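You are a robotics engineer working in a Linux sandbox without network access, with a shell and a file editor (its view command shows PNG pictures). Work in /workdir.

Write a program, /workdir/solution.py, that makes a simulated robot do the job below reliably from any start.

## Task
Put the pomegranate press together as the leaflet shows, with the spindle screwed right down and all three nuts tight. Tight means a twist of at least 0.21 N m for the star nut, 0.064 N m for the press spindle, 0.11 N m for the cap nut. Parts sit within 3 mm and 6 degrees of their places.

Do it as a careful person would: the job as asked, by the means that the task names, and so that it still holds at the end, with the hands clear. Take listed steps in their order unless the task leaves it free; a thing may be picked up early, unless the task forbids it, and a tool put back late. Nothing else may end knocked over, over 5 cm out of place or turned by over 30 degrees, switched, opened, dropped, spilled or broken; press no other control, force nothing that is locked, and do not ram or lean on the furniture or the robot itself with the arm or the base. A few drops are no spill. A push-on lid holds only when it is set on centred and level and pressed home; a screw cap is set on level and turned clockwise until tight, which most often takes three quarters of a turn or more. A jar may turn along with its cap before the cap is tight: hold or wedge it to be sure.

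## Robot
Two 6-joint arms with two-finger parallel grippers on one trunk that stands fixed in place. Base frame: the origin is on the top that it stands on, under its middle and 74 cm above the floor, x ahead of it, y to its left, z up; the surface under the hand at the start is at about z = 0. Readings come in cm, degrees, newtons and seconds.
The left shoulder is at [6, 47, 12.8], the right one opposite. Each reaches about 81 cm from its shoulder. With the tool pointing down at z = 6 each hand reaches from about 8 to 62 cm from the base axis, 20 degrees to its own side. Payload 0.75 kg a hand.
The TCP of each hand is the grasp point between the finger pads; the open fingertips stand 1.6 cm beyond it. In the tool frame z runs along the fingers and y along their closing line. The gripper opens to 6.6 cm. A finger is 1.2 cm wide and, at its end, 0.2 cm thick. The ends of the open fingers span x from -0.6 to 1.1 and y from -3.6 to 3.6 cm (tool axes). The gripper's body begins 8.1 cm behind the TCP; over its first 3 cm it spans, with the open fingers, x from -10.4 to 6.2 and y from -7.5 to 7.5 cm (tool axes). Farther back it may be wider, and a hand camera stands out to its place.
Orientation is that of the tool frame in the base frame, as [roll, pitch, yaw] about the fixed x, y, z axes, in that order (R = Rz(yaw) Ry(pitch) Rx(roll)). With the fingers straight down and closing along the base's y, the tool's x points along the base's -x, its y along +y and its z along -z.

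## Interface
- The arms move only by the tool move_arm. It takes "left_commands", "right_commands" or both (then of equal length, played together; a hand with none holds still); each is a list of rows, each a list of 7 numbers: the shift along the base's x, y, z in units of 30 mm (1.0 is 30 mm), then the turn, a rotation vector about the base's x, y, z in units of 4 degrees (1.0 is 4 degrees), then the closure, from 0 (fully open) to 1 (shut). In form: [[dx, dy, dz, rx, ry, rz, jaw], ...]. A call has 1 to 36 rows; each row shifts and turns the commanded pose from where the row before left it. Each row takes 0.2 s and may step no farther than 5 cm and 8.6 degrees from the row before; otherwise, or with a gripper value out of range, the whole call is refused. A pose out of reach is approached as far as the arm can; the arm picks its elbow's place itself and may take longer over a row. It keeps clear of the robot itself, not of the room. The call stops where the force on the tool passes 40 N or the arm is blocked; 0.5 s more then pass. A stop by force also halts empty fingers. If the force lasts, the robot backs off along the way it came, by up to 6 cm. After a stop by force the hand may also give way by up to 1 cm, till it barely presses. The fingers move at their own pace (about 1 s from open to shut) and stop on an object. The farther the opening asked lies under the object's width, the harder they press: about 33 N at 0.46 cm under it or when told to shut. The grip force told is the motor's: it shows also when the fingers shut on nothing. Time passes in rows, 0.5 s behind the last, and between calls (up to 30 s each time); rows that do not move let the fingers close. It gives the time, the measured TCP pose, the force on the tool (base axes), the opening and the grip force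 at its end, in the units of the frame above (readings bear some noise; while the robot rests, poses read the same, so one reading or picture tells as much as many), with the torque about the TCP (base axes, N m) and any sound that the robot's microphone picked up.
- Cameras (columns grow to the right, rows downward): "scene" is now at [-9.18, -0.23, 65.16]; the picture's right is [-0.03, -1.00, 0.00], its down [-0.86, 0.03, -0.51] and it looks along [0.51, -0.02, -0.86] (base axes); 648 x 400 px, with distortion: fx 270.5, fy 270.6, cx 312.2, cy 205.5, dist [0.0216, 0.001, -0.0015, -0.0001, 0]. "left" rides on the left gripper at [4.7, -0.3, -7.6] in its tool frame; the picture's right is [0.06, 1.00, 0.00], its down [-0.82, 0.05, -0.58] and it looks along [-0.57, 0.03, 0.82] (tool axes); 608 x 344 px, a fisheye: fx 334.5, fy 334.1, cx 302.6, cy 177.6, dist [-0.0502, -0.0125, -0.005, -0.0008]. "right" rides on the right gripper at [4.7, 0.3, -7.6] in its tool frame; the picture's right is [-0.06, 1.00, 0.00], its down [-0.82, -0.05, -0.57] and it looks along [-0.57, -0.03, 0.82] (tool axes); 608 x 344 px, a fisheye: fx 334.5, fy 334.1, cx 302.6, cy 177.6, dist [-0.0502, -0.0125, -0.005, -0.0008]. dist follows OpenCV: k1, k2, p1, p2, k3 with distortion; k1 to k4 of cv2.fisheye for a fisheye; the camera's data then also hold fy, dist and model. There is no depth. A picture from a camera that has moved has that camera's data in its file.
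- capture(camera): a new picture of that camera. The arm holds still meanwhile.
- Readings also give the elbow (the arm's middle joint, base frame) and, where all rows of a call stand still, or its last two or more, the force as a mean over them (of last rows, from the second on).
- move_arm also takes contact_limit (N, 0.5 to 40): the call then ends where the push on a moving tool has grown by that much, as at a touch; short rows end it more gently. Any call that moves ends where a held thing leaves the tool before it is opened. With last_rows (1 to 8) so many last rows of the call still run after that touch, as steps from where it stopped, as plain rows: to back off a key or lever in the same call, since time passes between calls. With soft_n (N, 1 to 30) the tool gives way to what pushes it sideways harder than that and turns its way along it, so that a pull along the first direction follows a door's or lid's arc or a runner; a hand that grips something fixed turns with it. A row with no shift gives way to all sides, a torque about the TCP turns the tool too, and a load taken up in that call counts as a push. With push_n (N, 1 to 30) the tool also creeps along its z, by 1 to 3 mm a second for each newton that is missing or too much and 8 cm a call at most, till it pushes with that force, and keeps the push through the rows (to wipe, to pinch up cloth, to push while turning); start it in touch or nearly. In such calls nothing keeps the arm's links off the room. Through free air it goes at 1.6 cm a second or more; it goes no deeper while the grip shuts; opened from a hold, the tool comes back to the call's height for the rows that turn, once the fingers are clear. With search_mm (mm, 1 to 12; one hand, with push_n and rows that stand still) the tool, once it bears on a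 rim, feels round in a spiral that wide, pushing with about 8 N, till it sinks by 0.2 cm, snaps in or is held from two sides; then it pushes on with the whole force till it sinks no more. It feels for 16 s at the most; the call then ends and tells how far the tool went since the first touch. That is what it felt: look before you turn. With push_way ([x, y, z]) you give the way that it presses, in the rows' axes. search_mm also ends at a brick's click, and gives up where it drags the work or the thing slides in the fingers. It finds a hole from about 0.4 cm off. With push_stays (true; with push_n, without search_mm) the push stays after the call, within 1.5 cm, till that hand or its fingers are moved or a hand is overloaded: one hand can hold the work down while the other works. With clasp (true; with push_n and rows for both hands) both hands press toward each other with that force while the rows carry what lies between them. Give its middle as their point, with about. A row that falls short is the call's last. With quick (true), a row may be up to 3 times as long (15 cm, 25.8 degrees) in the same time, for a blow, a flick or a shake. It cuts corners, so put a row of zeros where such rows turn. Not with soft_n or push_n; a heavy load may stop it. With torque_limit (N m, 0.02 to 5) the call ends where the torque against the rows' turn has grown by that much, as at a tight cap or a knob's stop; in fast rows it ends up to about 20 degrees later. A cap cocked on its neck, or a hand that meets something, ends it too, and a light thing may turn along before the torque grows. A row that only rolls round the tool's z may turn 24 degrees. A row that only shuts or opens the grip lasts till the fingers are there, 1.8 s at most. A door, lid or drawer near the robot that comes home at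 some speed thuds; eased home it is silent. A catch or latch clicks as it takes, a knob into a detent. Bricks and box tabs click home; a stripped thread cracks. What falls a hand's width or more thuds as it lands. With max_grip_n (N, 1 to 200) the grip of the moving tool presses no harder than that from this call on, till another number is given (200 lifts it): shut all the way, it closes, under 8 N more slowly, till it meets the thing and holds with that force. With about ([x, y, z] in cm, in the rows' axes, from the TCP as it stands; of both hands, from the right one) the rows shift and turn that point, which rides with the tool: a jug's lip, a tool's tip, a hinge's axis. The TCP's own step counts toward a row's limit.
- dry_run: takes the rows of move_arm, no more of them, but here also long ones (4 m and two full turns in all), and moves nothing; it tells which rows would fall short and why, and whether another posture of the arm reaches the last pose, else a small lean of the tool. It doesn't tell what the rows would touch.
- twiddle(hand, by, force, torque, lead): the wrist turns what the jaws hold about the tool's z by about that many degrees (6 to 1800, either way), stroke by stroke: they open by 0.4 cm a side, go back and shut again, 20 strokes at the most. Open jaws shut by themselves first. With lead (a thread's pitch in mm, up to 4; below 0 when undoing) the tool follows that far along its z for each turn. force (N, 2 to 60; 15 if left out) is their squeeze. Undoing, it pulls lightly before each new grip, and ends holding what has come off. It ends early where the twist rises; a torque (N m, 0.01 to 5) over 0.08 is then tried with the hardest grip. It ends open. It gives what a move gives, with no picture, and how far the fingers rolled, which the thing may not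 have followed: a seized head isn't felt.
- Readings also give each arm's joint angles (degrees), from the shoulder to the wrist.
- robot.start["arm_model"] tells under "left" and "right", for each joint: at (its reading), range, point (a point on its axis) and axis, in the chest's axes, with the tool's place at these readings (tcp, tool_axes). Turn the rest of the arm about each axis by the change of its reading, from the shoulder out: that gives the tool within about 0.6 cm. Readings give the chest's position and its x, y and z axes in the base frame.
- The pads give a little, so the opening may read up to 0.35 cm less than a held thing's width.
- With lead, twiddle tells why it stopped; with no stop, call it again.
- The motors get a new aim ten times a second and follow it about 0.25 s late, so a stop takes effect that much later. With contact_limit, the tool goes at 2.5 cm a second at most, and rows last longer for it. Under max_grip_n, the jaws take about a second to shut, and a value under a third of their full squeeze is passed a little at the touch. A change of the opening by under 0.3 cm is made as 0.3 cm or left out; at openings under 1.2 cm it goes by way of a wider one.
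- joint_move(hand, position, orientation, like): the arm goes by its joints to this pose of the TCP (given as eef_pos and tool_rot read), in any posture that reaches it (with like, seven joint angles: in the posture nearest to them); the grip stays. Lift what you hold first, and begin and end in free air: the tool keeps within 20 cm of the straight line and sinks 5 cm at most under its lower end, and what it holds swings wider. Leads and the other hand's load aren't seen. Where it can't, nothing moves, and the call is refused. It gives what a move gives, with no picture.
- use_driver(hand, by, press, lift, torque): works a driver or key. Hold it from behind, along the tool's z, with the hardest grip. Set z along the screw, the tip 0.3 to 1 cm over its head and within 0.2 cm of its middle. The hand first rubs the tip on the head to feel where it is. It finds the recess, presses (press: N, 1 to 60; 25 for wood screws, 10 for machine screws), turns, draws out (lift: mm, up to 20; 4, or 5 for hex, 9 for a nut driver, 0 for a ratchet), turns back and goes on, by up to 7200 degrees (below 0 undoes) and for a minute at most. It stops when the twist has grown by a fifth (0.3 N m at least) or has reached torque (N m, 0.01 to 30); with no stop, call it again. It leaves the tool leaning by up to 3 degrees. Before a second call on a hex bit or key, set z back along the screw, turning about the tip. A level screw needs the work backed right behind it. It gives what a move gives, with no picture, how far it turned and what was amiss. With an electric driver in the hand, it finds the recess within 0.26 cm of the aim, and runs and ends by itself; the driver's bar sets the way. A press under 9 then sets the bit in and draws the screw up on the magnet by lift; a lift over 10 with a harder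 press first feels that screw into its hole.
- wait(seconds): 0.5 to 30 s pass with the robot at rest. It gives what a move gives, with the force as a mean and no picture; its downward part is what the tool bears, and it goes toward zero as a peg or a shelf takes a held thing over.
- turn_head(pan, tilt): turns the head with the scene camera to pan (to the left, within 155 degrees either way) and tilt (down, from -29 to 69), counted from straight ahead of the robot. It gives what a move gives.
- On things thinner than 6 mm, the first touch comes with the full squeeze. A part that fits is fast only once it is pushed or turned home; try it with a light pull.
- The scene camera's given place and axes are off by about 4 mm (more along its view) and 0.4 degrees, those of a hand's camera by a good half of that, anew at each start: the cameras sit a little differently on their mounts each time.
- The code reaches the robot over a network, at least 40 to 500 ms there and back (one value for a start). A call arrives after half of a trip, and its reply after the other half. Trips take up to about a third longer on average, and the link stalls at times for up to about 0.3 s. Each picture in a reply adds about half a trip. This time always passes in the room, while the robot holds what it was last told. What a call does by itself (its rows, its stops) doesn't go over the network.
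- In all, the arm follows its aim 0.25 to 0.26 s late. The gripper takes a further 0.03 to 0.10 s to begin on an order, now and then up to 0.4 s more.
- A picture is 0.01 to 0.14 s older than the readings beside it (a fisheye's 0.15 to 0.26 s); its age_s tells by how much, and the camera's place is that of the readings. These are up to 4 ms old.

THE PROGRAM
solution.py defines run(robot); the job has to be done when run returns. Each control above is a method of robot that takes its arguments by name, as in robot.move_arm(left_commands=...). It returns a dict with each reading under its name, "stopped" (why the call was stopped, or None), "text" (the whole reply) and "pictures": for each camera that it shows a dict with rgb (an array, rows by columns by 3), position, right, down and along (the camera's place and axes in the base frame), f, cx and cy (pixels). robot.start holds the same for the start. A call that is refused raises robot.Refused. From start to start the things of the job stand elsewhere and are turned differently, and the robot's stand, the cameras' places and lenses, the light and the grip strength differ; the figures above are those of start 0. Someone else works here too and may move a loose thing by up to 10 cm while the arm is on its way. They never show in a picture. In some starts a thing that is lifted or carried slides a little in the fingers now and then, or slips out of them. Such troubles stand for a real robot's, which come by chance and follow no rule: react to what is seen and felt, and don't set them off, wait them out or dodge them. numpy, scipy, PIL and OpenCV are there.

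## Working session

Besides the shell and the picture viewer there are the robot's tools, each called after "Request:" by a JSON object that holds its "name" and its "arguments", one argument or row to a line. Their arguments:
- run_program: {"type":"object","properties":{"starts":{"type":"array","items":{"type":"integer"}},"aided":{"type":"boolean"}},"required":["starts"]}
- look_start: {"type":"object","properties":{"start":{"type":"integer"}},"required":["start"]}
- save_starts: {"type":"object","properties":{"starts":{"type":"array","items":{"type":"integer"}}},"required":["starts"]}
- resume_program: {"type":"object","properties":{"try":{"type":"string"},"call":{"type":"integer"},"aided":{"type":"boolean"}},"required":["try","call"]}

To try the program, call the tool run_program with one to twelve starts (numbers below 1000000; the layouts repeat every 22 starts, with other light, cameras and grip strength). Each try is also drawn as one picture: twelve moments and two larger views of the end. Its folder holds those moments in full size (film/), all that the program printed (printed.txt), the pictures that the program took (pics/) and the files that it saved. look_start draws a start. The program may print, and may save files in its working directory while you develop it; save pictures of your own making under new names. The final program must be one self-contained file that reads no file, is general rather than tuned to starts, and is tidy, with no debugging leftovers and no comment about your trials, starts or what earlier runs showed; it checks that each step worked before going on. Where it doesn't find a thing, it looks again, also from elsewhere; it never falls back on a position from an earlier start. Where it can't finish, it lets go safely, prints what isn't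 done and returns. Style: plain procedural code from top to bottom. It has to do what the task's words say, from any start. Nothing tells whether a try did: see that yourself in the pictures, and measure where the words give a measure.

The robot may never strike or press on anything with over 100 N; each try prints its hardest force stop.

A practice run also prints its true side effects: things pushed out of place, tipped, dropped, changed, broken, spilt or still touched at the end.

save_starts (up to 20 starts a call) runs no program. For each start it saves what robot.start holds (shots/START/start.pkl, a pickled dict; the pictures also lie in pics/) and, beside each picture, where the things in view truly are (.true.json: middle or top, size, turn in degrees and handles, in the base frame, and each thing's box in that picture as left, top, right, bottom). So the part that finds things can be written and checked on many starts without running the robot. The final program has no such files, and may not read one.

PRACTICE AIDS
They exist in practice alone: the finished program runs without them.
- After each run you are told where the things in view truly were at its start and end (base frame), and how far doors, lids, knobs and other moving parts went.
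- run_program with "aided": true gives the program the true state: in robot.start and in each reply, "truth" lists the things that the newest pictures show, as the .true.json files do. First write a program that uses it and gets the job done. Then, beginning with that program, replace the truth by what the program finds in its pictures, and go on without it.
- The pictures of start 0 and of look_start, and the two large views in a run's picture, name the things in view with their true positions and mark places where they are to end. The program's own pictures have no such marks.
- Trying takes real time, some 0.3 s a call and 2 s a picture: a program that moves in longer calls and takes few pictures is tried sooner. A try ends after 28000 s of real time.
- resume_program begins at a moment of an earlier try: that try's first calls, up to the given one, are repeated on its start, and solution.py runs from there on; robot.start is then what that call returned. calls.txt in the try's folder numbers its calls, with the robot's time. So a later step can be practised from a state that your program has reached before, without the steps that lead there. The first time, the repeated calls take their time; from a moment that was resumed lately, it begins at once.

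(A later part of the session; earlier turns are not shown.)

```bash
cd /workdir && cat src/j_take.py src/l_move.py
```

```text
from i_find import *
# ---------------------------------------------------------------- how each part is held and where it goes


def part(width, pinch, grips, seats, entry, turn=15, force=200, opening=2.0, leans=(0, 10, 20, 30, 40, -10, -20),
         lift=1.5, slack=0.0):
    """width: across the fingers; pinch: the point between the pads that does the gripping; grips: (x, y, z, azimuth) on
    the part; seats: its places on the base; entry: the height at which it meets its guide; turn: its symmetry;
    slack: how far over its seat it is let go."""
    return Record(width=width, pinch=np.array(pinch, float), grips=grips, seats=seats, entry=entry, turn=turn,
                  force=force, opening=min(width + opening, FULL_GAP), leans=leans, lift=lift, slack=slack)


def on_rods(z):
    return [(x, 0, z) for x in RODS]


BESIDE_EARS = [(*xy, 1.2, bearing(xy) + side) for xy in circle(4.56, 12)[[1, 5, 7, 11]] for side in (-90, 90)]
SLANTS = (45, 55, 35, 65, 25, -45, -55, -35, -65)
PARTS = {
    "cup": part(4.72, (0.3, 0, 0.5), [(0, 0, 2.9, 0)], [(*CUP_RING, 1.4)], 1.7, force=12),
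    "catcher": part(5.42, (0.3, 0, 0.7), [(0, 0, 1.9, 0)], [(*CUP_RING, 3.65)], 5.4, force=12),
    "pan": part(0.24, (0.4, 0, 1.05), BESIDE_EARS, [(0, 0, 6.2)], ROD_TOP, turn=360, leans=(0, 10, -10, 20)),
    "disc": part(5.44, (0.4, 0, 1.25), [(0, 0, 0.65, 0)], [(0, 0, 6.62)], 7.5, force=20, leans=(0, 8, -8)),
    "basket": part(0.23, (0.3, 0, 0.5), [(0, 2.95, 4.6, 0), (0, -2.95, 4.6, 0)], [(0, 0, 6.62)], 7.85),
    "plunger": part(1.6, (0.3, 0, 0.5), [(0, 0, 5.0, 0)], [(0, 0, 7.82)], 12.15, force=20),
    "tube": part(1.6, (0.3, 0, 0.5), [(0, 0, 5.2, 0), (0, 0, 7.5, 0)], on_rods(6.62), ROD_TOP, lift=3.5),
    "bar": part(3.18, (0.3, 0, 0.7), [(x, 0, 1.3, 0) for x in (0, -3, 3)], [(0, 0, 15.72)], ROD_TOP, turn=180),
    "washer": part(1.6, (0.45, 0, 1.3), [(0, 0, 0.1, 0)], on_rods(17.5), ROD_TOP, opening=1.2, slack=0.6),
    "star": part(3.0, (0.2, 0, 0.9), [(0, 0, 1.15, 90)], on_rods(17.7), ROD_TOP, turn=60, force=20, opening=1.6,
                 leans=(0, 10, -10, 20), slack=0.9),
    "spindle": part(2.6, (0.3, 0, 0.9), [(0, 0, 5.0, 0)], [(0, 0, 13.8)], 17.5, opening=1.4, leans=SLANTS, lift=3.5,
                    slack=1.5),
    "grip": part(5.6, (0.3, 0, 1.25), [(0, 0, 0.65, 0)], [(0, 0, 19.8)], 22.0, turn=30, force=20, leans=(0, 8, -8)),
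    "cap": part(2.2, (0.3, 0, 1.15), [(0, 0, 0.85, 0)], [(0, 0, 21.0)], 22.0, leans=(0, 10, -10), slack=0.65),
    "loose washer": part(1.6, (0.45, 0, 1.3), [(0, 0, 0.55, 0)], on_rods(17.5), ROD_TOP, opening=1.2, leans=(0,), slack=0.6),
    "lying tube": part(1.6, (0.3, 0, 1.15), [(0, 0, 5.2, 0)], on_rods(6.62), ROD_TOP, leans=SLANTS, lift=2.5),
}
BY_THE_SHAFT = part(1.13, (0.4, 0, 1.15), [(0, 0, z, 0) for z in (2.6, 1.9, 1.2)], [], 0, opening=1.0, lift=2.5)


def set_goal(thing):
    """Chooses how the part is to be held and where it goes, by how it stands now."""
    thing.lying = tilt_of(world(thing)) > 45 or thing.kind == "spindle"
    state = "lying " if thing.lying else "" if thing.racked else "loose "
    thing.spec = PARTS.get(state + thing.kind, PARTS[thing.kind])
    thing.seat = thing.spec.seats[thing.number]
    thing.depth = thing.spec.entry - thing.seat[2]
    thing.hover = thing.depth + (2.8 if is_keyed(thing) else 1.8)


# ---------------------------------------------------------------- taking parts up


def grasp_pose(spec, grip, lean):
    """The tool's pose in the part's axes."""
    return tool_pose(grip[:3], grip[3], lean) @ pose(-spec.pinch)


def ease(arm, room, poses, floor=0.0):
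    """How comfortable a set of tool poses is: below zero if one of them is blocked or out of reach."""
    if poses[0][2, 2] > -0.3 or apply(poses[0], room.hand[:, :3])[:, 2].min() < floor + 0.22:
        return -9.0
    angles = [motor_angles(arm, T) for T in poses]
    if not all(within_limits(q, 1.5) for q in angles):
        return -9.0
    slack = min(np.minimum(q - JOINT_LOW, JOINT_HIGH - q).min() for q in angles)
    gap = min(clearance(room, T) for T in poses)
    return gap + 0.1 if gap < 0.3 else min(gap, 1.5) + min(slack, 15) / 15 + 0.5 - max(abs(q[3]) for q in angles) / 180


def best_of(choices):
    return max(choices, key=lambda choice: choice[0], default=(-9, None))


def room_for(job, arm, thing, spec):
    """The surroundings of the open hand at a part. The fingers may reach into the pan once that is on the base."""
    pan = job.things["pan"]
    return surroundings(job, arm, [thing] + [pan] * pan.done, spec.opening, load=False)


def pick_choices(job, arm, thing, spec, grasp, place):
    """The tool's poses that take the part from this place with this grasp. Those that have failed count less."""
    room, floor = room_for(job, arm, thing, spec), min(apply(place, thing.shape.corners)[:, 2].min(), 0)
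    choices = []
    for turn in range(0, 360, spec.turn):
        T = place @ spin(turn) @ grasp
        failures = sum(norm(as_six(inv(T) @ failed) / (3, 3, 3, 25, 25, 40)) < 1 for failed in thing.failed)
        choices.append((ease(arm, room, [T, raised(T, 3), raised(T, 6)], floor) * 0.5 ** failures, T))
    return choices


def seat_choices(job, arm, thing, grasp):
    """The tool's poses that have the part on its seat with this grasp."""
    room = room_for(job, arm, thing, thing.spec)
    heights = np.linspace(1, thing.hover, 4)
    turns = range(0, 360, thing.spec.turn if is_keyed(thing) else 15)
    poses = [thing.holder.T @ pose(thing.seat) @ spin(turn) @ grasp for turn in turns]
    return [(ease(arm, room, [raised(T, h) for h in heights]), T) for T in poses]


def choose_grasp(job, arm, thing, place):
    """The tool's pose that takes the part from this place so that it can be put on its seat."""
    spec, choices = thing.spec, []
    for rank, lean in enumerate(spec.leans):
        for order, grip in enumerate(spec.grips):
            grasp = grasp_pose(spec, grip, lean)
            score, T = best_of(pick_choices(job, arm, thing, spec, grasp, place))
            if score > 0:
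                score = min(score, best_of(seat_choices(job, arm, thing, grasp))[0])
                choices.append((score * 0.9 ** rank * 0.99 ** order, T))
        if best_of(choices)[0] > 3 * 0.9 ** (rank + 1):
            break
    return best_of(choices)


def neighbours(job, thing):
    centre = world(thing)[:3, 3]
    return [other for other in job.things.values() if other is not thing and other.seen
            and norm(world(other)[:3, 3] - centre) < 25]


def measure_loose(job, arm, thing, radius, turns=(0,)):
    """Fits a loose part to a new picture; it counts as lost if it isn't there."""
    view, others = hand_view(job, arm), neighbours(job, thing)
    match, T = match_on_table(view, thing, thing.T, others, radius, turns)
    colour = colour_match(view, thing.kind, T, others, job.edge)
    print('  look', round(match, 2), round(colour, 2), (T - thing.T)[:3, 3], round(wrap(yaw_of(T) - yaw_of(thing.T))))  #DBG
    if match < (LOOKS[thing.kind].sure if radius > 1 else 0.12) or match * colour < 0.03:
        raise lose_sight(thing)
    thing.T, thing.measured = T, True


def look_closely(job, arm, thing, T):
    """Measures the part from a pose like the one that is to take it."""
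    set_gap(job, arm, FULL_GAP)
    if is_lying_spindle(thing):
        return measure_spindle(job, arm, thing)
    size = np.ptp(apply(thing.T, thing.shape.corners), axis=0).max()
    bring_camera(job, arm, middle_of(thing.shape, thing.T), 13 + 0.5 * size, T @ nod(max(0, 125 - tilt_of(T @ arm.mount))))
    if tilt_of(thing.T) > 20:
        turns = (-10, -5, 0, 5, 10, 173, 180, 187)
    else:
        turns = (0,) if thing.kind in ROUND else ANY_TURN.get(thing.kind, (-10, -5, 0, 5, 10))
    measure_loose(job, arm, thing, 2.8, turns)


def take(job, arm, thing, spec, T):
    """Looks at the part, grips it with the tool at about this pose, and lifts it."""
    grasp = inv(thing.T) @ T
    look_closely(job, arm, thing, T)
    score, T = best_of([(score - 0.02 * norm(rotvec(other @ inv(T))), other)
                        for score, other in pick_choices(job, arm, thing, spec, grasp, thing.T) if score > -0.1])
    if T is None:
        raise Trouble(f"the {thing.name} can't be taken that way")
    thing.failed.append(T)
    grasp, before = inv(thing.T) @ T, thing.T
    set_gap(job, arm, spec.opening)
    top = apply(thing.T, thing.shape.corners)[:, 2].max()
    above = raised(T, max(top + 2.6 - T[2, 3], 2))
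    approach(job, arm, above)
    settle(job, arm, above, tolerance=0.2)
    measure_loose(job, arm, thing, 0.8)
    T = raised(thing.T @ grasp, (before - thing.T)[2, 3] / 2)
    slide(job, arm, T, 0.5)
    settle(job, arm, T, spec.pinch, 0.12)
    measure_loose(job, arm, thing, 0.4)
    print('  at grasp', (inv(hand_pose(arm)) @ thing.T - inv(grasp))[:3, 3], miss(arm, T))  #DBG
    if norm(miss(arm, T, spec.pinch)[:3]) > 0.6:
        raise Trouble(f"the hand does not get to the {thing.name}")
    if spec is PARTS["loose washer"]:
        slide(job, arm, raised(T, -0.55), 0.15, free=False)
    lift = thing.spec.entry + 1 - thing.T[2, 3] if is_over_seat(thing) and thing.T[2, 3] > 1 else spec.lift
    pinch(job, arm, thing, spec, grasp)
    thing.failed.pop()
    thing.not_at.clear()
    rise(job, arm, max(lift, spec.lift))


def close_on(job, arm, thing, spec, force):
    """Shuts the fingers, and makes sure that they have the part between them."""
    set_gap(job, arm, 0, force)
    if not max(spec.width - 0.37, 0.1) < arm.gap < spec.width + 0.35:
        set_gap(job, arm, spec.opening)
        raise Trouble(f"the fingers did not close on the {thing.name}")


def pinch(job, arm, thing, spec, grasp):
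    """Takes hold of the part, which draws it into the middle between the fingers."""
    held = inv(hand_pose(arm)) @ world(thing)
    held[1, 3] -= apply(held @ grasp, spec.pinch)[1]
    close_on(job, arm, thing, spec, spec.force)
    print('  gap', arm.gap, job.reply[arm.side + '_finger_force'])  #DBG
    hold = frame(pose(spec.pinch) @ nod(bearing(held[[2, 0], 2])), parent=arm.hand)
    thing.T, thing.parent, thing.racked, thing.measured = inv(hold.T) @ held, hold, False, False
    arm.load, arm.load_gap, thing.held_match = thing, arm.gap, 1.0
from k_put import *
# ---------------------------------------------------------------- moving things on the table


def free_places(job, things, places, margin):
    """Those of the places (moves of the things) that keep this far from all else, with the room that is left."""
    others = [other for other in job.things.values() if other.seen and not any(other is thing for thing in things)
              and not any(other is arm.load for arm in job.arms.values())]
    posts = np.array(ROBOT_POSTS + job.clutter + [post for other in others for post in posts_of(other)])
    own = np.array([post for thing in things for post in posts_of(thing)])
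    found = []
    for move in places:
        xy = apply(move, own[:, :3] * (1, 1, 0))[:, :2]
        gap = (norm(xy[:, None] - posts[:, :2]) - posts[:, 2] - own[:, 2:3]).min()
        gap = min(gap, (xy[:, 1] - own[:, 2]).min() - job.edge)
        if gap > margin:
            found.append((gap, move))
    return found


def table_places(job, thing, arms):
    """Free places on the table for the part, those that suit these arms best first."""
    rest = LOOKS[thing.kind].rest if thing.lying else np.eye(4)
    model = frame(rest, shape=thing.shape)
    turns = range(0, 360, 30) if thing.lying or is_keyed(thing) else (0,)
    moves = [flat(x, y, 0, turn) for x in np.arange(10, 46, 1.5) for y in np.arange(-48, 19, 1.5) for turn in turns]
    strain = lambda T: max(abs(norm((T[:3, 3] - SHOULDER[arm.side])[:2]) - 36) - 3 * (arm.side == "left") for arm in arms)
    thing.seen = False
    places = free_places(job, [model], [move for move in moves if strain(move) < 30], 1.0)
    thing.seen = True
    places = [move @ rest for gap, move in sorted(places, key=lambda place: strain(place[1]) - 2.5 * min(place[0], 4))]
    return places[:12] + places[12:300:7]


def put_choice(job, arm, thing, grasp, place):
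    """The best way to stand the part at a place with this grasp: (ease, the part's pose)."""
    room = surroundings(job, arm, [thing], thing.spec.opening, load=False)
    poses = [place @ spin(turn) for turn in range(0, 360, 360 if is_keyed(thing) else 15 if thing.lying else 30)]
    return best_of([(ease(arm, room, [raised(T @ grasp, h) for h in (0, 3, 7)]), T) for T in poses])


def choose_handover(job, giver, thing, spec):
    """A pose for the giver to take the part, and a place on the table from which the right arm can put it on."""
    taker = job.arms["right"]
    leans = (90, -90, 70, -70, 110, -110, 130, -130, 50, -50) if thing.lying else (0, 10, 20, -10, 30, -20, 40, -30)
    picks = [(*best_of(pick_choices(job, giver, thing, spec, grasp_pose(spec, grip, lean), thing.T)), rank)
             for rank, lean in enumerate(leans) for grip in spec.grips]
    picks = sorted([(score * 0.9 ** rank, T) for score, T, rank in picks if score > 0], key=lambda pick: -pick[0])[:12]
    choices = []
    for place in table_places(job, thing, [giver, taker]) if picks else []:
        ways = [(min(score, put), T, there) for score, T in picks
                for put, there in [put_choice(job, giver, thing, inv(thing.T) @ T, place)]]
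        score, T, there = best_of(ways)
        if score > 0:
            choices.append((min(score, choose_grasp(job, taker, thing, there)[0]), (spec, T, there)))
            if choices[-1][0] > 2.2 - 0.05 * len(choices):
                break
    return best_of(choices)


def set_down(job, arm, place):
    """Stands the held part on the table at this pose and lets go of it."""
    thing = arm.load
    travel(job, arm, raised(place @ inv(in_hand(arm)), 4))
    measure_held(job, arm, hand_view(job, arm), True)
    goal = place @ inv(in_hand(arm))
    settle(job, arm, raised(goal, 1.2), tolerance=0.3)
    slide(job, arm, raised(goal, -0.35), 0.3, free=False)
    relax(job, arm)
    thing.T, thing.parent, arm.load = shifted(place, (world(thing) - place)[:3, 3] * (1, 1, 0)), None, None
    set_gap(job, arm, thing.spec.opening)
    rise(job, arm, 3)


def base_strain(T):
    """By how much a base at T is too far off for the right arm to screw its parts on."""
    away = norm(apply(T, [(RODS[0], 0, 0), (RODS[1], 0, 0), (0, 0, 0)])[:, :2] - SHOULDER["right"][:2])
    return (away - (51.5, 51.5, 48.5)).max()


def towed(T, rod, pull):
    """The pose of a base at T once it is drawn by a rod. It swings round behind that rod like a trailer."""
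    for step in [pull / 6] * 6:
        hitch = apply(T, (rod, 0, 0))
        lever = hitch - apply(T, (0, -2.5, 0))
        turn = np.degrees(np.cross(lever, step)[2] / (lever @ lever + 56))
        T = pose(hitch + step) @ spin(turn) @ pose(-hitch) @ T
    return T


def choose_drag(job, arm):
    """A rod, a pose for the tool on it, and a pull that brings the base within easy reach."""
    base, drags = job.things["base"], []
    for rod, pull in itertools.product(RODS, lattice((-10, 4), (-10, 4), (0, 0), 1)):
        goal = towed(base.T, rod, pull)
        if base_strain(goal) < -0.7:
            for gap, move in free_places(job, with_parts(job, base), [goal @ inv(base.T)], 0.3):
                drags.append((norm((goal - base.T)[:3, 3]) + abs(yaw_of(move)) / 6 - min(gap, 2.5), rod, pull, move))
    room, far = surroundings(job, arm, gap=2.6), surroundings(job, arm, with_parts(job, base), 2.6)
    for _, rod, pull, move in sorted(drags, key=lambda drag: drag[0])[:25]:
        choices = []
        for (z, lean), azimuth in itertools.product(((9.5, 35), (9.5, -35), (11, 20), (13, 0)), range(0, 360, 15)):
            T = base.T @ grasp_pose(PARTS["tube"], (rod, 0, z, azimuth), lean)
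            score = ease(arm, room, [raised(T, h) for h in (0, 4, 22 - z)])
            if score > 0 and ease(arm, far, [shifted(T, pull)]) > 0 and clearance(room, inv(move) @ shifted(T, pull)) > 0.3:
                choices.append((score + abs(T[:3, 1] @ unit(pull)) - 0.2 * z, T))
        if choices:
            return rod, best_of(choices)[1], pull
    raise Trouble("the base can't be brought within reach")


def draw_base_near(job, arm):
    """Slides the base by one of its rods where it stands too far off."""
    base = job.things["base"]
    for _ in range(3):
        if base_strain(base.T) < 0:
            return
        rod, T, pull = choose_drag(job, arm)
        grasp = inv(base.T) @ T
        set_gap(job, arm, 2.6)
        travel(job, arm, raised(T, 22 - T[2, 3]))
        measure_base(job, arm, hand_view(job, arm), 0.7)
        T = base.T @ grasp
        slide(job, arm, T, 0.6)
        settle(job, arm, T, tolerance=0.15)
        set_gap(job, arm, 0)
        slide(job, arm, shifted(T, pull + 0.5 * unit(pull)), 0.2)
        relax(job, arm)
        print('  dragged', rod, pull, as_six(base.T)[[0, 1, 5]], end=' ')  #DBG
        base.T = towed(base.T, rod, (hand_pose(arm) - T)[:3, 3] * (1, 1, 0))
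        set_gap(job, arm, 2.6)
        rise(job, arm, 22 - T[2, 3])
        print(as_six(base.T)[[0, 1, 5]], end=' ')  #DBG
        match = follow_base(job, hand_view(job, arm), 2.5, range(-20, 21, 4))
        print(round(match, 2), as_six(base.T)[[0, 1, 5]], base_strain(base.T))  #DBG
        if match < 0.25:
            raise Trouble("the base is not where it was drawn")
```

```bash
cd /workdir && cat src/m_run.py
```

```text
from l_move import *
# ---------------------------------------------------------------- the job

STEPS = ["cup", "catcher", "pan", "disc", "basket", "plunger", "tube 1", "tube 2", "bar", "washer 1", "washer 2",
         "star 1", "star 2", "spindle", "grip", "cap"]


def new_thing(name, holder):
    kind = name.split()[0]
    thing = frame(flat(100, 0), shape=SHAPES[kind])
    vars(thing).update(name=name, kind=kind, number=int(name.endswith("2")), holder=holder, seen=False, measured=False,
                       racked=kind in ("tube", "washer"), not_at=[], failed=[], done=False)
    return thing


def new_job(robot):
    base = new_thing("base", None)
    things = {"base": base, **{name: new_thing(name, base) for name in ["leaflet", "rack"] + STEPS}}
    return Record(robot=robot, reply=robot.start, arms={side: new_arm(robot.start, side) for side in SHOULDER},
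                  things=things, clutter=[(35, 0, 70, ROD_TOP)], head_shift=np.zeros(3), edge=0.0, wall=66.0)


def look_round(job):
    """Takes both arms out of the way and finds what is on the table."""
    for arm in job.arms.values():
        park(job, arm)
    for pan in (-30, 20, 0):
        if pan == 0 or not all(job.things[kind].seen for kind in LARGE):
            view = head_view(job, pan)
            survey(job, view)
    print('  survey', job.scores, [name for name, thing in job.things.items() if not thing.seen])  #DBG
    return view


def get_ready(job):
    """Finds everything, and calibrates the right arm and the head's camera on the base."""
    base, right = job.things["base"], job.arms["right"]
    for arm in job.arms.values():
        if not arm.aim_known:
            regain_aim(job, arm)
        park(job, arm)
    view = head_view(job)
    survey(job, view)
    if not all(job.things[kind].seen for kind in ("base", "leaflet", "rack")):
        view = look_round(job)
    if not base.seen:
        raise Trouble("the base is not to be seen")
    print('  survey', job.scores, [name for name, thing in job.things.items() if not thing.seen])  #DBG
    calibrate_mount(job, right)
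    before = base.T
    calibrate_arm(job, right, base, 7)
    shift = (base.T - before)[:3, 3] * (1, 1, 0)
    if norm(shift) < 2.5:
        job.head_shift += shift
        for other in [view.camera] + [thing for thing in job.things.values() if thing is not base and thing.seen]:
            other.T = shifted(other.T, shift)
    sweep(job, [job.things[name] for name in STEPS], 5)
    park(job, job.arms["left"])
    map_clutter(job, view)


def find(job, thing):
    """Looks for a part that has not been seen yet, or was not where it had been."""
    if thing.kind != "spindle":
        look_round(job)
    sweep(job, [thing], 28)
    if not thing.seen:
        thing.not_at.clear()
        raise Trouble(f"the {thing.name} is not to be found")
    look_round(job)


def move_aside(job, thing, score):
    """Takes the part to a place on the table where the right hand gets a better hold of it, if there is one."""
    right, left = job.arms["right"], job.arms["left"]
    park(job, right)
    giver = left if thing.T[1, 3] > -10 else right
    if not giver.calibrated:
        calibrate_mount(job, giver)
        base, place = thing.holder, thing.holder.T
        calibrate_arm(job, giver, base if thing.lying or thing.kind == "washer" else thing, 5)
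        base.T = place
    holds = [thing.spec] + [BY_THE_SHAFT] * (thing.kind == "spindle")
    better, way = best_of([choose_handover(job, giver, thing, spec) for spec in holds])
    print('  handover', giver.side, round(better, 2), way and (way[0].width, way[2][:2, 3]))  #DBG
    if better > max(score, 0):
        spec, T, place = way
        take(job, giver, thing, spec, T)
        set_down(job, giver, place)
        park(job, left)


def fetch(job, arm, thing):
    """Gets the part into the hand, so that it can be put on its seat."""
    if not thing.seen:
        find(job, thing)
    set_goal(thing)
    job.clutter = [post for post in job.clutter if norm(post[:2] - middle_of(thing.shape, thing.T)[:2]) > 5]
    score, T = choose_grasp(job, arm, thing, thing.T)
    print('  grasp', round(score, 2))  #DBG
    if score < 0.6:
        move_aside(job, thing, score)
        score, T = choose_grasp(job, arm, thing, thing.T)
    if score <= 0:
        raise Trouble(f"the {thing.name} can't be taken")
    take(job, arm, thing, thing.spec, T)


def take_off(job, arm, thing):
    """Takes a part that is in the way off the base again, and stands it on the table."""
    thing.T, thing.parent, thing.measured, thing.done = world(thing), None, True, False
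    fetch(job, arm, thing)
    free_hands(job)


def fit_part(job, thing):
    """Goes on with a part from wherever it is now: on the table, in the hand or on its seat."""
    arm, catcher, pan = job.arms["right"], job.things["catcher"], job.things["pan"]
    if is_loose(thing):
        if thing is catcher and pan.seen and world(pan)[2, 3] > 3:
            take_off(job, arm, pan)
        if thing.name == "tube 1":
            draw_base_near(job, arm)
        fetch(job, arm, thing)
    if arm.load is thing:
        put_on(job, arm)
    check_seated(job, arm, thing)
    if thing is pan and catcher.done:
        check_seated(job, arm, catcher)
    if thing.kind in THREADS:
        screw_down(job, arm, thing)
    thing.done = True


def free_hands(job):
    """Stands whatever is still held on the table, and takes the hands away."""
    for arm in job.arms.values():
        if arm.load is not None:
            rise(job, arm, 3)
            for place in table_places(job, arm.load, [arm]):
                score, place = put_choice(job, arm, arm.load, inv(in_hand(arm)), place)
                if score > 1:
                    set_down(job, arm, place)
                    break
        elif arm.jaw == 1:
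            set_gap(job, arm, min(arm.gap + 1.2, FULL_GAP))
        park(job, arm)


def keep_trying(job, step, *arguments):
    """Does a step, and after trouble begins it afresh. False if it does not work."""
    for attempt in range(8):
        try:
            if attempt:
                free_hands(job)
                look_round(job)
            step(job, *arguments)
            return True
        except Trouble as trouble:
            print(f"Trouble: {trouble}.")
            debug_trouble(job, *arguments)  #DBG
    return False


def left_over(job):
    return [name for name in STEPS if not job.things[name].done]


def run(robot):
    job = new_job(robot)
    if keep_trying(job, get_ready):
        mark(job, 'ready')  #DBG
        for _ in range(len(STEPS) + 6):
            step = left_over(job)[:1]  #DBG
            if not left_over(job) or not keep_trying(job, fit_part, job.things[left_over(job)[0]]):
                break
            mark(job, step[0])  #DBG
    keep_trying(job, free_hands)
    print("Not fitted: " + ", ".join(left_over(job)) + "." if left_over(job) else "The press is put together.")
```

```bash
cd /workdir && cat src/i_find.py
```

```text
from h_look import *
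from scipy.ndimage import binary_fill_holes, maximum_filter
# ---------------------------------------------------------------- finding things on the table

CELL = 0.3
TABLE = np.stack(np.meshgrid(np.arange(-4, 74, CELL), np.arange(-75, 52, CELL), [0.0], indexing="ij"), -1)[:, :, 0]


def look(colour, level, turns=(0,), rest=np.eye(4), least=0.19, sure=0.19, perch=0.0):
    """colour: (low, high) of brightness, redness and yellowness against the table's; level: the height of the outline;
    rest: how it lies; least: the score that counts as a find; sure: the match that bears it out from close by;
    perch: the height of things that it may lie on."""
    return Record(low=np.array(colour[0]), high=np.array(colour[1]), level=level, turns=turns, rest=rest, least=least,
                  sure=sure, perch=perch)


RED = (-1.6, 0.3, -0.5), (0.3, 1.4, -0.1)
STEEL = (-1.2, -0.25, -0.35), (0.7, -0.08, -0.12)
PALE = (-0.5, -0.25, -0.35), (0.7, -0.06, -0.08)
SHINY = (-1.2, -0.25, -0.4), (1.0, -0.05, -0.08)
WHITE = (0.12, -0.25, -0.35), (0.9, -0.08, -0.12)
DARK = (-1.8, -0.25, -0.4), (-0.45, -0.04, -0.08)
BROWN = (-1.3, 0.06, -0.08), (-0.45, 0.25, 0.15)
SHADED = (-1.1, -0.08, -0.12), (-0.4, 0.05, 0.1)
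GOLD = (-1.2, -0.05, 0.22), (0.7, 0.4, 2.0)
WOOD = (-0.5, -0.04, -0.06), (0.4, 0.05, 0.12)
ALL_ROUND = range(0, 360, 15)
LYING_SPINDLE = pose((0, 0, 1.3)) @ nod(90) @ pose((0, 0, -5))
LOOKS = {
    "base": look(RED, 1.3, ALL_ROUND),
    "leaflet": look(PALE, 0, (-4, 4), least=0.1),
    "rack": look(BROWN, 0.8, ALL_ROUND),
    "bar": look(RED, 1.3, range(0, 180, 10), sure=0.28),
    "pan": look(STEEL, 0.8, ALL_ROUND),
    "grip": look(RED, 1.0),
    "basket": look(SHADED, 5.5),
    "disc": look(WHITE, 1.0, sure=0.28),
    "plunger": look(DARK, 0.45),
    "catcher": look(STEEL, 2.0, sure=0.23),
    "cup": look(PALE, 4.0, sure=0.23),
    "star": look(DARK, 1.2, sure=0.23),
    "cap": look(GOLD, 0.9, sure=0.23),
    "spindle": look(SHINY, 1.3, rest=LYING_SPINDLE, least=0.12),
    "washer": look(GOLD, 0.2, sure=0.23, perch=1.5),
    "tube": look(SHINY, 0.8, range(0, 180, 15), pose((0, 0, 0.8)) @ nod(90) @ pose((0, 0, -4.55))),
}
LARGE = ("base", "leaflet", "rack", "bar", "pan")
ANY_TURN = {"star": (-20, 0, 20), "grip": range(-40, 41, 10), "spindle": (-30, 0, 30)}


def tints(view):
    """Brightness, redness and yellowness of each pixel, as logarithms and against those of the wooden table."""
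    if not hasattr(view, "tints"):
        r, g, b = np.moveaxis(np.log(view.light) / GAMMA, -1, 0)
        raw = np.stack([g, r - g, g - b], -1)
        pixels = pixels_of(view, TABLE[::3, ::3])
        some = sample(raw, pixels[in_picture(view.lens, pixels)])
        wood = some[np.all(np.abs(some - (4.9, 0.23, 0.35)) < (0.7, 0.11, 0.14), axis=1)]
        wood = wood[wood[:, 0] > np.median(wood[:, 0]) - 0.25] if len(wood) else np.array([(4.9, 0.23, 0.35)])
        view.tints = (raw - np.median(wood, 0)).astype(np.float32)
        for _ in range(2):
            bare = likeness(view, *WOOD)[::4, ::4, None]
            drift = cv2.GaussianBlur(view.tints[::4, ::4] * bare, (0, 0), 6) / (cv2.GaussianBlur(bare, (0, 0), 6)[..., None] + 0.05)
            view.tints -= cv2.resize(drift, tuple(view.lens.size))
    return view.tints


def likeness(view, low, high):
    """From 0 to 1, how well each pixel lies within these tints."""
    beyond = np.maximum(np.maximum(low - tints(view), tints(view) - high), 0) / (0.12, 0.04, 0.05)
    return np.exp(-0.5 * (beyond ** 2).sum(-1)).astype(np.float32)


def shows(view, pixels):
    return in_picture(view.lens, pixels, 0) & (True if view.mask is None else sample(view.mask, pixels) < 0.5)


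def from_above(view, image, level):
    """An image of this view as seen from above at one height."""
    pixels = pixels_of(view, TABLE + UP * level)
    return sample(image, pixels) * shows(view, pixels)


def on_floor(view, pixels):
    """The points of the table's plane that these pixels show."""
    camera = world(view.camera)
    rays = pixel_rays(view.lens, pixels) @ camera[:3, :3].T
    return (camera[:3, 3] + rays * camera[2, 3] / np.maximum(-rays[:, 2:], 0.01)).reshape(pixels.shape[:-1] + (3,))


def table_edge(view):
    """Where the wooden table ends on the right."""
    wood = from_above(view, likeness(view, *WOOD), 0)[(TABLE[:, 0, 0] > 26) & (TABLE[:, 0, 0] < 66)]
    return float(TABLE[0, np.argmax(wood.mean(0) > 0.4), 1])


def wall_foot(view, edge):
    """How far ahead the table and the counter beside it meet the wall."""
    ground = lattice((65, 80), (edge - 14, edge + 20), (0, 0), 0.25).reshape(-1, 61, 3)
    strip = cv2.GaussianBlur(sample(tints(view), pixels_of(view, ground)), (0, 0), 2)
    change = np.abs(np.gradient(strip[..., 1:], axis=1)).sum(-1)
    return float(ground[0, np.argmax(np.minimum(change, 0.025).mean(0)), 0])


def middle_of(shape, T):
    corners = apply(T, shape.corners)
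    return (corners.max(0) + corners.min(0)) / 2


def outline_filter(shape, T):
    """Weights that reward a colour within the shape's outline from above and punish it just outside."""
    half = int(norm(apply(T, shape.corners)[:, :2]).max() / CELL) + 6
    x, y = np.mgrid[-half:half + 1, -half:half + 1] * CELL
    eye, back = UP * 900, inv(T)
    rays = (np.stack([x, y, 0 * x], -1).reshape(-1, 3) - eye) @ T[:3, :3]
    inside = binary_fill_holes(first_hit(shape, apply(back, eye), rays).reshape(x.shape) < 9)
    around = maximum_filter(inside, 9) & ~maximum_filter(inside, 3)
    return (inside / inside.sum() - 0.8 * around / around.sum()).astype(np.float32)


def coloured_places(job, view, kind, hidden):
    """Poses at which the view has a patch with the colour and the outline of this kind of thing, the best first."""
    spec = LOOKS[kind]
    like, open_ = likeness(view, spec.low, spec.high), 1 - hidden.astype(np.float32)
    guessed = cv2.GaussianBlur(like * open_, (0, 0), 2) / (cv2.GaussianBlur(open_, (0, 0), 2) + 0.05)
    image = from_above(view, np.where(hidden, guessed, like), spec.level)
    weights = outline_filter(SHAPES[kind], spec.rest)
    centre, size = ((len(weights) - 1) / 2,) * 2, weights.shape
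    scores = np.array([cv2.filter2D(image, -1, cv2.warpAffine(weights, cv2.getRotationMatrix2D(centre, turn, 1), size),
                                    borderType=cv2.BORDER_CONSTANT) for turn in spec.turns])
    on_table = (TABLE[..., 1] > job.edge - 1) & (TABLE[..., 0] < job.wall - 3)
    peaks = np.argwhere((scores == maximum_filter(scores, (3, 11, 11), mode="wrap")) & (scores > 0.15) & on_table)
    peaks = sorted(map(tuple, peaks), key=lambda peak: -scores[peak])[:40]
    return [flat(*TABLE[i, j], spec.turns[k]) @ spec.rest for k, i, j in peaks]


def match_on_table(view, thing, T, solids, radius, turns=(0,)):
    """Slides and turns a thing from the pose T till it fits the view. Gives the match and the pose."""
    turn = 0 if thing.kind in ROUND and tilt_of(T) < 20 else 10
    spot = frame(pose(middle_of(thing.shape, T)), (radius, radius, 0.1, 0.3, 0.3, turn))
    body = frame(inv(spot.T) @ T, parent=spot, shape=thing.shape)
    body.name = thing.name  #DBG
    return search(view, spot, [body], solids, radius, turns), world(body)


def silhouette(view, solids, pixels):
    """How far off the solids are met behind these pixels; inf where none is."""
    camera = world(view.camera)
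    rays, depth = pixel_rays(view.lens, pixels) @ camera[:3, :3].T, np.full(len(pixels), np.inf)
    for solid in solids:
        back = inv(world(solid))
        depth = np.minimum(depth, first_hit(solid.shape, apply(back, camera[:3, 3]), rays @ back[:3, :3].T))
    return depth


def hidden_by(view, solids):
    """The pixels that show these solids."""
    pixels = np.stack(np.meshgrid(*(np.arange(0.5, size, 2) for size in view.lens.size)), -1)
    met = silhouette(view, solids, pixels.reshape(-1, 2)).reshape(pixels.shape[:2]) < np.inf
    return np.kron(met, np.ones((2, 2), bool))


def robot_solids():
    return [frame(pose((x, y, 0)), shape=turned([(r + 1, 0), (r + 1, min(top, 20)), (0, min(top, 20))], []))
            for x, y, r, top in ROBOT_POSTS]


def colour_match(view, kind, T, solids, edge):
    """From 0 to 1, how well a thing at T has its own colour within its outline and bare table around it.

    A standing tube mirrors its surroundings and has no colour of its own."""
    if kind == "tube" and tilt_of(T) < 20:
        return 0.9
    corners = pixels_of(view, apply(T, SHAPES[kind].corners))
    low, high = corners.min(0), corners.max(0)
    step = max(0.7, np.sqrt(np.prod(high - low)) / 40)
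    grid = np.stack(np.meshgrid(*(np.arange(a - 7 * step, b + 7 * step, step) for a, b in zip(low, high))), -1)
    own, others = (silhouette(view, bodies, grid.reshape(-1, 2)).reshape(grid.shape[:2])
                   for bodies in ([frame(T, shape=SHAPES[kind])], solids))
    inside, shown = binary_fill_holes(own < np.inf), shows(view, grid)
    around = maximum_filter(inside, 13) & ~maximum_filter(inside, 5) & shown & (others == np.inf)
    around &= on_floor(view, grid)[..., 1] > edge + 1
    seen = inside & shown & (others >= own)
    coloured = sample(likeness(view, LOOKS[kind].low, LOOKS[kind].high), grid)[seen].sum() / max(seen.sum(), 0.5 * inside.sum(), 1)
    bare = (sample(likeness(view, *WOOD), grid)[around].sum() + 8) / (around.sum() + 10)
    return float(coloured * bare)


def is_loose(thing):
    return thing.parent is None


def height_under(T, shape, others):
    """The height of the other things at the middle of a shape at T."""
    x, y, _ = middle_of(shape, T)
    return max([top for other in others for px, py, radius, top in posts_of(other) if np.hypot(x - px, y - py) < radius] + [0])


def round_axis(radius, heights, angles=(0,)):
    """Places along an axis, across it and toward the eye."""
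    return [(z, radius * np.sin(angle), radius * np.cos(angle)) for z in heights for angle in angles]


FLUTES = round_axis(1.3, np.linspace(-0.75, 0.7, 4), np.linspace(-0.75, 0.75, 6))
BESIDE_FLUTES = round_axis(1.3, (-1.35, 1.35), (-0.75, -0.55, 0.55, 0.75)) + round_axis(1.75, (-0.6, 0.5), (-1.57, 1.57))
SHAFT = round_axis(0.5, np.linspace(-4.65, -1.25, 9), (-0.4, 0.4))
BESIDE_SHAFT = round_axis(0.95, np.linspace(-4.5, -1.7, 4), (-1.57, 1.57)) + round_axis(0, (-5.5, -5.7, -5.9))
HEAD, BEYOND_HEAD = round_axis(0.25, (1.4, 1.9, 2.5, 2.9)), round_axis(0.3, (3.7, 4.1, 4.5))


def grain(view):
    """Each pixel's squared slopes in brightness (xx, xy, yy), and how much it looks like bright steel."""
    if not hasattr(view, "grain"):
        gx, gy = (cv2.Sobel(np.log(view.rgb.mean(-1) + 20), -1, dx, 1 - dx) / 8 for dx in (1, 0))
        view.grain = np.dstack([cv2.GaussianBlur(np.dstack([gx * gx, gx * gy, gy * gy]), (0, 0), 1.3), likeness(view, *SHINY)])
    return view.grain


def spindle_scores(view, places):
    """How well the view shows a lying spindle with its collar at each x, y, z and heading.

    It mirrors the table, so its outline is faint; but its collar is fluted, and its thread ribbed and grey."""
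    axis = np.c_[np.cos(np.radians(places[:, 3])), np.sin(np.radians(places[:, 3])), np.zeros(len(places))]
    across = unit(np.cross(axis, world(view.camera)[:3, 3] - places[:, :3]))

    def shown(probes, fluted=False):
        points = places[:, None, :3] + np.array(probes) @ np.stack([axis, across, np.cross(across, axis)], 1)
        pixels = pixels_of(view, points)
        dx, dy = np.moveaxis(unit(pixels_of(view, points + 0.05 * axis[:, None]) - pixels), -1, 0)
        xx, xy, yy, grey = np.moveaxis(sample(grain(view), pixels), -1, 0)
        along = np.maximum(xx * dx ** 2 + 2 * xy * dx * dy + yy * dy ** 2, 0)
        along, athwart = np.sqrt(along), np.sqrt(np.maximum(xx + yy - along, 0))
        stripes = np.maximum(athwart - along if fluted else along - athwart / 2, 0) ** 2
        stripes, seen = stripes / (stripes + 0.0009), shows(view, pixels)
        return ((stripes if fluted else 0.6 * stripes + 0.4 * grey) * seen).sum(1) / np.maximum(seen.sum(1), 0.7 * len(probes))

    collar = shown(FLUTES, True) - 0.8 * shown(BESIDE_FLUTES, True)
    ends = shown(SHAFT) - 0.8 * shown(BESIDE_SHAFT) + 0.4 * (shown(HEAD) - shown(BEYOND_HEAD))
    return np.sqrt(np.maximum(collar, 0) * np.maximum(ends, 0))


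def spot_spindle(job, view, spots):
    """The best score and pose for a spindle that lies with its collar near one of these spots, maybe on the rack."""
    rack = job.things["rack"]
    places = np.c_[spots, np.zeros(len(spots))][:, None] + np.outer(ALL_ROUND, (0, 0, 0, 1))
    near = np.array(list(itertools.product((-1, 0, 1), (-1, 0, 1), (0,), range(-32, 33, 16))))
    for step, keep in ((0.25, 12), (0.12, 4), (0.06, 1), (0, 1)):
        places = places.reshape(-1, 4)
        on_rack = np.all(np.abs(apply(inv(rack.T), places[:, :3])[:, :2] + (0.5, 0)) < (12.4, 3.4), axis=1) & rack.seen
        places[:, 2] = 1.3 + 0.78 * on_rack
        scores = np.concatenate([spindle_scores(view, some) for some in np.array_split(places, len(places) // 8000 + 1)])
        places = places[np.argsort(-scores)[:keep], None] + near * step
    x, y, z, heading = places[0, 0]
    return float(scores.max()), flat(x, y, z - 1.3, heading) @ LYING_SPINDLE


def lying_spindle(job, view, thing, solids):
    """Looks for the lying spindle wherever the table right under the camera is in plain view."""
    spots, eye = TABLE[::2, ::2].reshape(-1, 3), world(view.camera)[:3, 3]
    keep = (spots[:, 1] > job.edge) & (norm(spots - eye) < min(38, 1.35 * eye[2]))
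    for x, y, radius, *_ in ROBOT_POSTS + [(*place[:2], 1.5) for place in thing.not_at]:
        keep &= norm(spots[:, :2] - (x, y)) > radius + 1
    pixels = pixels_of(view, spots[keep, None] + np.c_[circle(1.6, 6), np.full(6, 1.7)])
    plain = shows(view, pixels) & (sample(hidden_by(view, solids + robot_solids()).astype(np.float32), pixels) < 0.5)
    return spot_spindle(job, view, spots[keep][plain.all(1)]) if plain.all(1).any() else (0.0, thing.T)


def sightings(job, view, thing, solids, hidden):
    """Where the view may show the thing, as (score, pose), the likeliest first."""
    spec, rack, found, poses = LOOKS[thing.kind], job.things["rack"], [], []
    if thing.kind == "spindle":
        score, T = lying_spindle(job, view, thing, [other for other in solids if other is not rack])
        found += [(score / 3, T)] * (score > 0.46)
    else:
        poses = [(T, height_under(T, thing.shape, solids)) for T in coloured_places(job, view, thing.kind, hidden)]
        poses = [raised(T, height) for T, height in poses if height <= spec.perch][:7]
    racked = [rack.T @ pose(place) for place in RACK_PLACES.get(thing.kind, []) if rack.seen]
    poses += [T for T in racked if not height_under(T, thing.shape, [other for other in solids if other is not rack])]
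    turns = (-5, 5) if len(spec.turns) > 1 else ANY_TURN.get(thing.kind, (0,))
    for T in poses:
        match, T = match_on_table(view, thing, T, solids, 9 if thing.kind == "leaflet" else 1.2, turns)
        if not any(norm((middle_of(thing.shape, T) - place)[:2]) < 1.2 for place in thing.not_at):
            home = rack if thing.kind in RACK_PLACES else job.things["base"]
            far = norm(T[:3, 3] - home.T[:3, 3]) / 65 * (home.seen and thing.kind not in LARGE)
            found.append((match * colour_match(view, thing.kind, T, solids, job.edge) / (1 + 2 * far ** 4), T))
    return sorted(found, key=lambda sighting: -sighting[0])


def stock_rack(job):
    """Puts the tubes and washers that have not left the rack on their places there."""
    rack = job.things["rack"]
    for kind in ("tube", "washer"):
        for number, place in enumerate(RACK_PLACES[kind], 1):
            thing = job.things[f"{kind} {number}"]
            if thing.racked:
                thing.T, thing.seen = rack.T @ pose(place), rack.seen


def note_place(thing, T):
    """Takes over where a thing is seen, unless it still lies where it was measured from close by."""
    if not (thing.seen and thing.measured and norm((T - thing.T)[:2, 3]) < 2.5):
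        thing.T, thing.seen, thing.measured = T, True, False


def assign(job, view, things):
    """Gives each of these things the sighting that suits all of them best, if there is one."""
    solids = [other for other in job.things.values() if other.seen and not any(other is thing for thing in things)]
    hidden = hidden_by(view, solids)
    seen = {thing.kind: sightings(job, view, thing, solids, hidden) for thing in things}
    places, options = [], {}
    for row, thing in enumerate(things):
        spec = LOOKS[thing.kind]
        for score, T in seen[thing.kind][::-1]:
            ray = unit(np.r_[middle_of(thing.shape, T)[:2], spec.level] - world(view.camera)[:3, 3])
            column = next((k for k, place in enumerate(places) if norm(place - ray) < 0.028), len(places))
            places[column:column + 1] = [ray]
            if score > spec.least:
                options[row, column] = score * (1.5 if thing.seen and norm((T - thing.T)[:2, 3]) < 2 else 1), T
    job.scores = {things[r].name: round(s, 2) for (r, c), (s, _) in sorted(options.items(), key=lambda o: o[1][0])}  #DBG
    worth = np.zeros((len(things), len(places) + len(things)))
    for key, (score, _) in options.items():
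        worth[key] = score
    for key in zip(*linear_sum_assignment(-worth)):
        if key in options:
            note_place(things[key[0]], options[key][1])


def map_clutter(job, view):
    """Posts over all that is neither bare table nor a known thing, as high as the head's view allows it to be."""
    known = [thing for thing in job.things.values() if thing.seen] + robot_solids()
    strange = (likeness(view, *WOOD) < 0.1) & ~maximum_filter(binary_fill_holes(hidden_by(view, known)), 9)
    strange = cv2.morphologyEx(strange.astype(np.float32), cv2.MORPH_OPEN, np.ones((3, 3)))
    ground = lattice((0, 70), (job.edge + 3, 58), (0, 0), 1.5)
    filled = np.array([sample(strange, pixels_of(view, ground + UP * z)) > 0.4 for z in range(27)])
    heights = np.cumprod(filled, axis=0).sum(0)
    job.clutter = [(x, y, 1.1, top if top > 24 else min(top + 1, 9)) for (x, y, _), top in zip(ground, heights) if top]
    job.clutter += [(x, job.edge - 17, 6, 14) for x in range(14, 75, 6)]


def head_view(job, pan=0):
    command(job, "turn_head", pan=pan, tilt=56)
    picture = job.robot.capture(camera="scene")["pictures"]["scene"]
    return make_view(picture, frame(shifted(camera_pose(picture), job.head_shift)))


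def follow_base(job, view, radius, turns):
    """Finds the base, with the parts on it, near its last place. Gives the match."""
    base = job.things["base"]
    base.prior, base.sigma = base.T, np.array([radius, radius, 0.1, 0.3, 0.3, 10])
    match = search(view, base, with_parts(job, base), [], radius, turns)
    base.T, base.sigma = flat(*base.T[:2, 3], 0, yaw_of(base.T)), np.zeros(6)
    return match


def survey(job, view):
    """Finds what is on the table in a picture of the head's camera."""
    solids, job.edge = [], table_edge(view)
    job.wall = wall_foot(view, job.edge) - 1
    for kind in LARGE:
        thing = job.things[kind]
        if kind == "base" and thing.seen:
            follow_base(job, view, 11, range(-24, 25, 6))
        elif is_loose(thing) and not (kind == "leaflet" and thing.seen):
            for score, T in sightings(job, view, thing, solids, hidden_by(view, solids))[:1]:
                if score > LOOKS[kind].least:
                    note_place(thing, T)
        if is_loose(thing) and thing.seen:
            solids += with_parts(job, thing)
    stock_rack(job)
    assign(job, view, [thing for thing in job.things.values()
                       if is_loose(thing) and not thing.racked and thing.kind not in LARGE + ("spindle",)])
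    map_clutter(job, view)


def lose_sight(thing):
    thing.not_at.append(middle_of(thing.shape, thing.T))
    thing.seen, thing.racked = False, thing.racked and len(thing.not_at) < 2
    return Trouble(f"the {thing.name} is not where it was seen")


def is_lying_spindle(thing):
    return thing.kind == "spindle" and thing.seen and tilt_of(thing.T) > 45


def measure_spindle(job, arm, thing):
    """Looks straight down on the lying spindle, and on the rack if that is beside it."""
    rack, middle = job.things["rack"], middle_of(thing.shape, thing.T)
    for distance in (16, 20):
        bring_camera(job, arm, middle, distance, tool_pose(middle, bearing(middle - SHOULDER[arm.side]), -30))
        view = hand_view(job, arm)
        if rack.seen and norm(middle - rack.T[:3, 3]) < 14:
            match, T = match_on_table(view, rack, rack.T, [], 1.5, (-2, 2))
            print('  rack', round(match, 2), as_six(inv(rack.T) @ T))  #DBG
            rack.T = flat(*T[:2, 3], 0, yaw_of(T)) if match > 0.3 else rack.T
            stock_rack(job)
        score, T = spot_spindle(job, view, middle + lattice((-4, 4), (-4, 4), (0, 0), 0.5))
        print('  spindle', round(score, 2), middle_of(thing.shape, T), round(bearing(T[:3, 2])))  #DBG
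        if score > 0.53:
            thing.T, thing.measured = T, True
            return
    raise lose_sight(thing)


def sweep(job, things, count):
    """Looks for things with the hands' cameras, first round the places where they are likeliest."""
    spots = [*lattice((6, 60), (job.edge + 8, 8), (0, 0), 14), *lattice((20, 60), (20, 34), (0, 0), 14)]
    spots += [thing.T[:3, 3] * (1, 1, 0) for thing in things if not thing.seen and thing.T[0, 3] < job.wall]
    for _ in range(count):
        lost = [thing for thing in things if not thing.seen]
        if not lost or not spots:
            break
        likeliest = lost[0].T[:3, 3] if lost[0].T[0, 3] < job.wall else job.things["rack"].T[:3, 3] + (3, 8, 0)
        spot = spots.pop(int(np.argmin(norm(np.array(spots) - likeliest))))
        arm, other = (job.arms[side] for side in ("left", "right")[::1 if spot[1] > 12 else -1])
        try:
            park(job, other)
            set_gap(job, arm, FULL_GAP)
            bring_camera(job, arm, spot, 27, tool_pose(spot, bearing(spot - SHOULDER[arm.side]), -15))
            assign(job, hand_view(job, arm), lost)
            print('  sweep', [thing.name for thing in lost], job.scores)  #DBG
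            for thing in filter(is_lying_spindle, lost):
                measure_spindle(job, arm, thing)
        except Trouble:
            continue
```

```bash
cd /workdir && ls runs | tail -30 | tr '\n' ' '; grep -E "spindle|Trouble|sweep" runs/032_start174/log.txt | cut -c1-160 | head -70; echo; grep -hE "^  spindle" runs/03[02]_start*/log.txt | awk '{print $2}' | sort -n | tr '\n' ' '
```

```text
031_start151 031_start152 031_start153 031_start154 031_start155 031_start156 032_start163 032_start165 032_start166 032_start167 032_start168 032_start169 032_start170 032_start171 032_start172 032_start173 032_start174 032_start175 033_start176 033_start177 033_start178 033_start179 033_start180 033_start181 033_start182 033_start184 033_start187 033_start189 033_start195 033_start197   survey {'catcher': 0.47, 'cup': 0.35, 'disc': 0.48, 'cap': 0.27, 'basket': 0.3, 'star 1': 0.37, 'star 2': 0.37, 'grip': 0.4, 'plunger': 0.47} ['spindle']
  sweep ['spindle'] {}
  sweep ['spindle'] {}
  sweep ['spindle'] {'spindle': 0.18}
  spindle 0.26 [ 46.29 -38.     2.08] 79
  spindle 0.29 [ 47.38 -38.06   2.08] 107
  sweep ['spindle'] {}
  sweep ['spindle'] {'spindle': 0.17}
  spindle 0.37 [ 60.4  -34.78   1.3 ] 3
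  spindle 0.49 [ 60.4  -35.09   1.3 ] 1
Trouble: the catcher can't be taken that way.
  survey {'catcher': 0.71, 'disc': 0.72, 'star 1': 0.57, 'star 2': 0.52, 'cap': 0.42, 'basket': 0.47, 'grip': 0.58, 'plunger': 0.69} ['spindle']
Trouble: the disc can't be taken that way.
  survey {'disc': 0.71, 'star 1': 0.56, 'star 2': 0.53, 'cap': 0.42, 'basket': 0.46, 'grip': 0.58, 'plunger': 0.69} ['spindle']
  sweep ['spindle'] {}
  sweep ['spindle'] {}
  sweep ['spindle'] {}
  sweep ['spindle'] {}
  sweep ['spindle'] {'spindle': 0.15}
  spindle 0.48 [ 60.54 -35.11   1.3 ] 2
  spindle 0.56 [ 60.36 -35.11   1.3 ] 2
  spindle 0.38 [ 60.4  -35.12   1.3 ] 1
  spindle 0.44 [ 60.4  -35.06   1.3 ] 2
Trouble: the spindle is not where it was seen.
  survey {'cap': 0.46, 'grip': 0.61} ['spindle']
  sweep ['spindle'] {}
  sweep ['spindle'] {}
  sweep ['spindle'] {}
  sweep ['spindle'] {}
  sweep ['spindle'] {}
  sweep ['spindle'] {}
  sweep ['spindle'] {}
  sweep ['spindle'] {}
  sweep ['spindle'] {}
  sweep ['spindle'] {}
  sweep ['spindle'] {}
  sweep ['spindle'] {}
  sweep ['spindle'] {}
  sweep ['spindle'] {}
  sweep ['spindle'] {}
  sweep ['spindle'] {}
  sweep ['spindle'] {}
  sweep ['spindle'] {}
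  sweep ['spindle'] {}
  sweep ['spindle'] {}
  sweep ['spindle'] {}
  sweep ['spindle'] {}
  sweep ['spindle'] {}
  sweep ['spindle'] {}
  sweep ['spindle'] {}
  sweep ['spindle'] {}
  sweep ['spindle'] {}
  sweep ['spindle'] {}
Trouble: the spindle is not to be found.
  survey {'cap': 0.46, 'grip': 0.61} ['spindle']
  sweep ['spindle'] {}
  sweep ['spindle'] {}
  sweep ['spindle'] {}
  sweep ['spindle'] {}
  sweep ['spindle'] {}
  sweep ['spindle'] {}
  sweep ['spindle'] {}
  sweep ['spindle'] {}
  sweep ['spindle'] {}
  sweep ['spindle'] {}
  sweep ['spindle'] {}
  sweep ['spindle'] {}
  sweep ['spindle'] {}
  sweep ['spindle'] {}
  sweep ['spindle'] {}

0.26 0.29 0.33 0.33 0.36 0.37 0.38 0.38 0.4 0.4 0.41 0.41 0.41 0.41 0.43 0.44 0.44 0.44 0.45 0.46 0.46 0.47 0.48 0.48 0.49 0.49 0.49 0.49 0.5 0.5 0.51 0.51 0.55 0.56 0.57 0.58 0.59 0.61 0.63 0.65 0.66 0.67 0.68 0.7 0.71 0.72 0.73 0.74 0.75 0.76 0.76 0.77 0.77 0.77 0.78 0.78 0.79 0.79 0.8 0.81 0.82 0.83 0.83 0.83 0.84 0.85 0.85 0.85 0.85 0.86 0.86 0.87 0.87 0.88 0.9 0.9 0.92 0.94 0.96 0.97 
```

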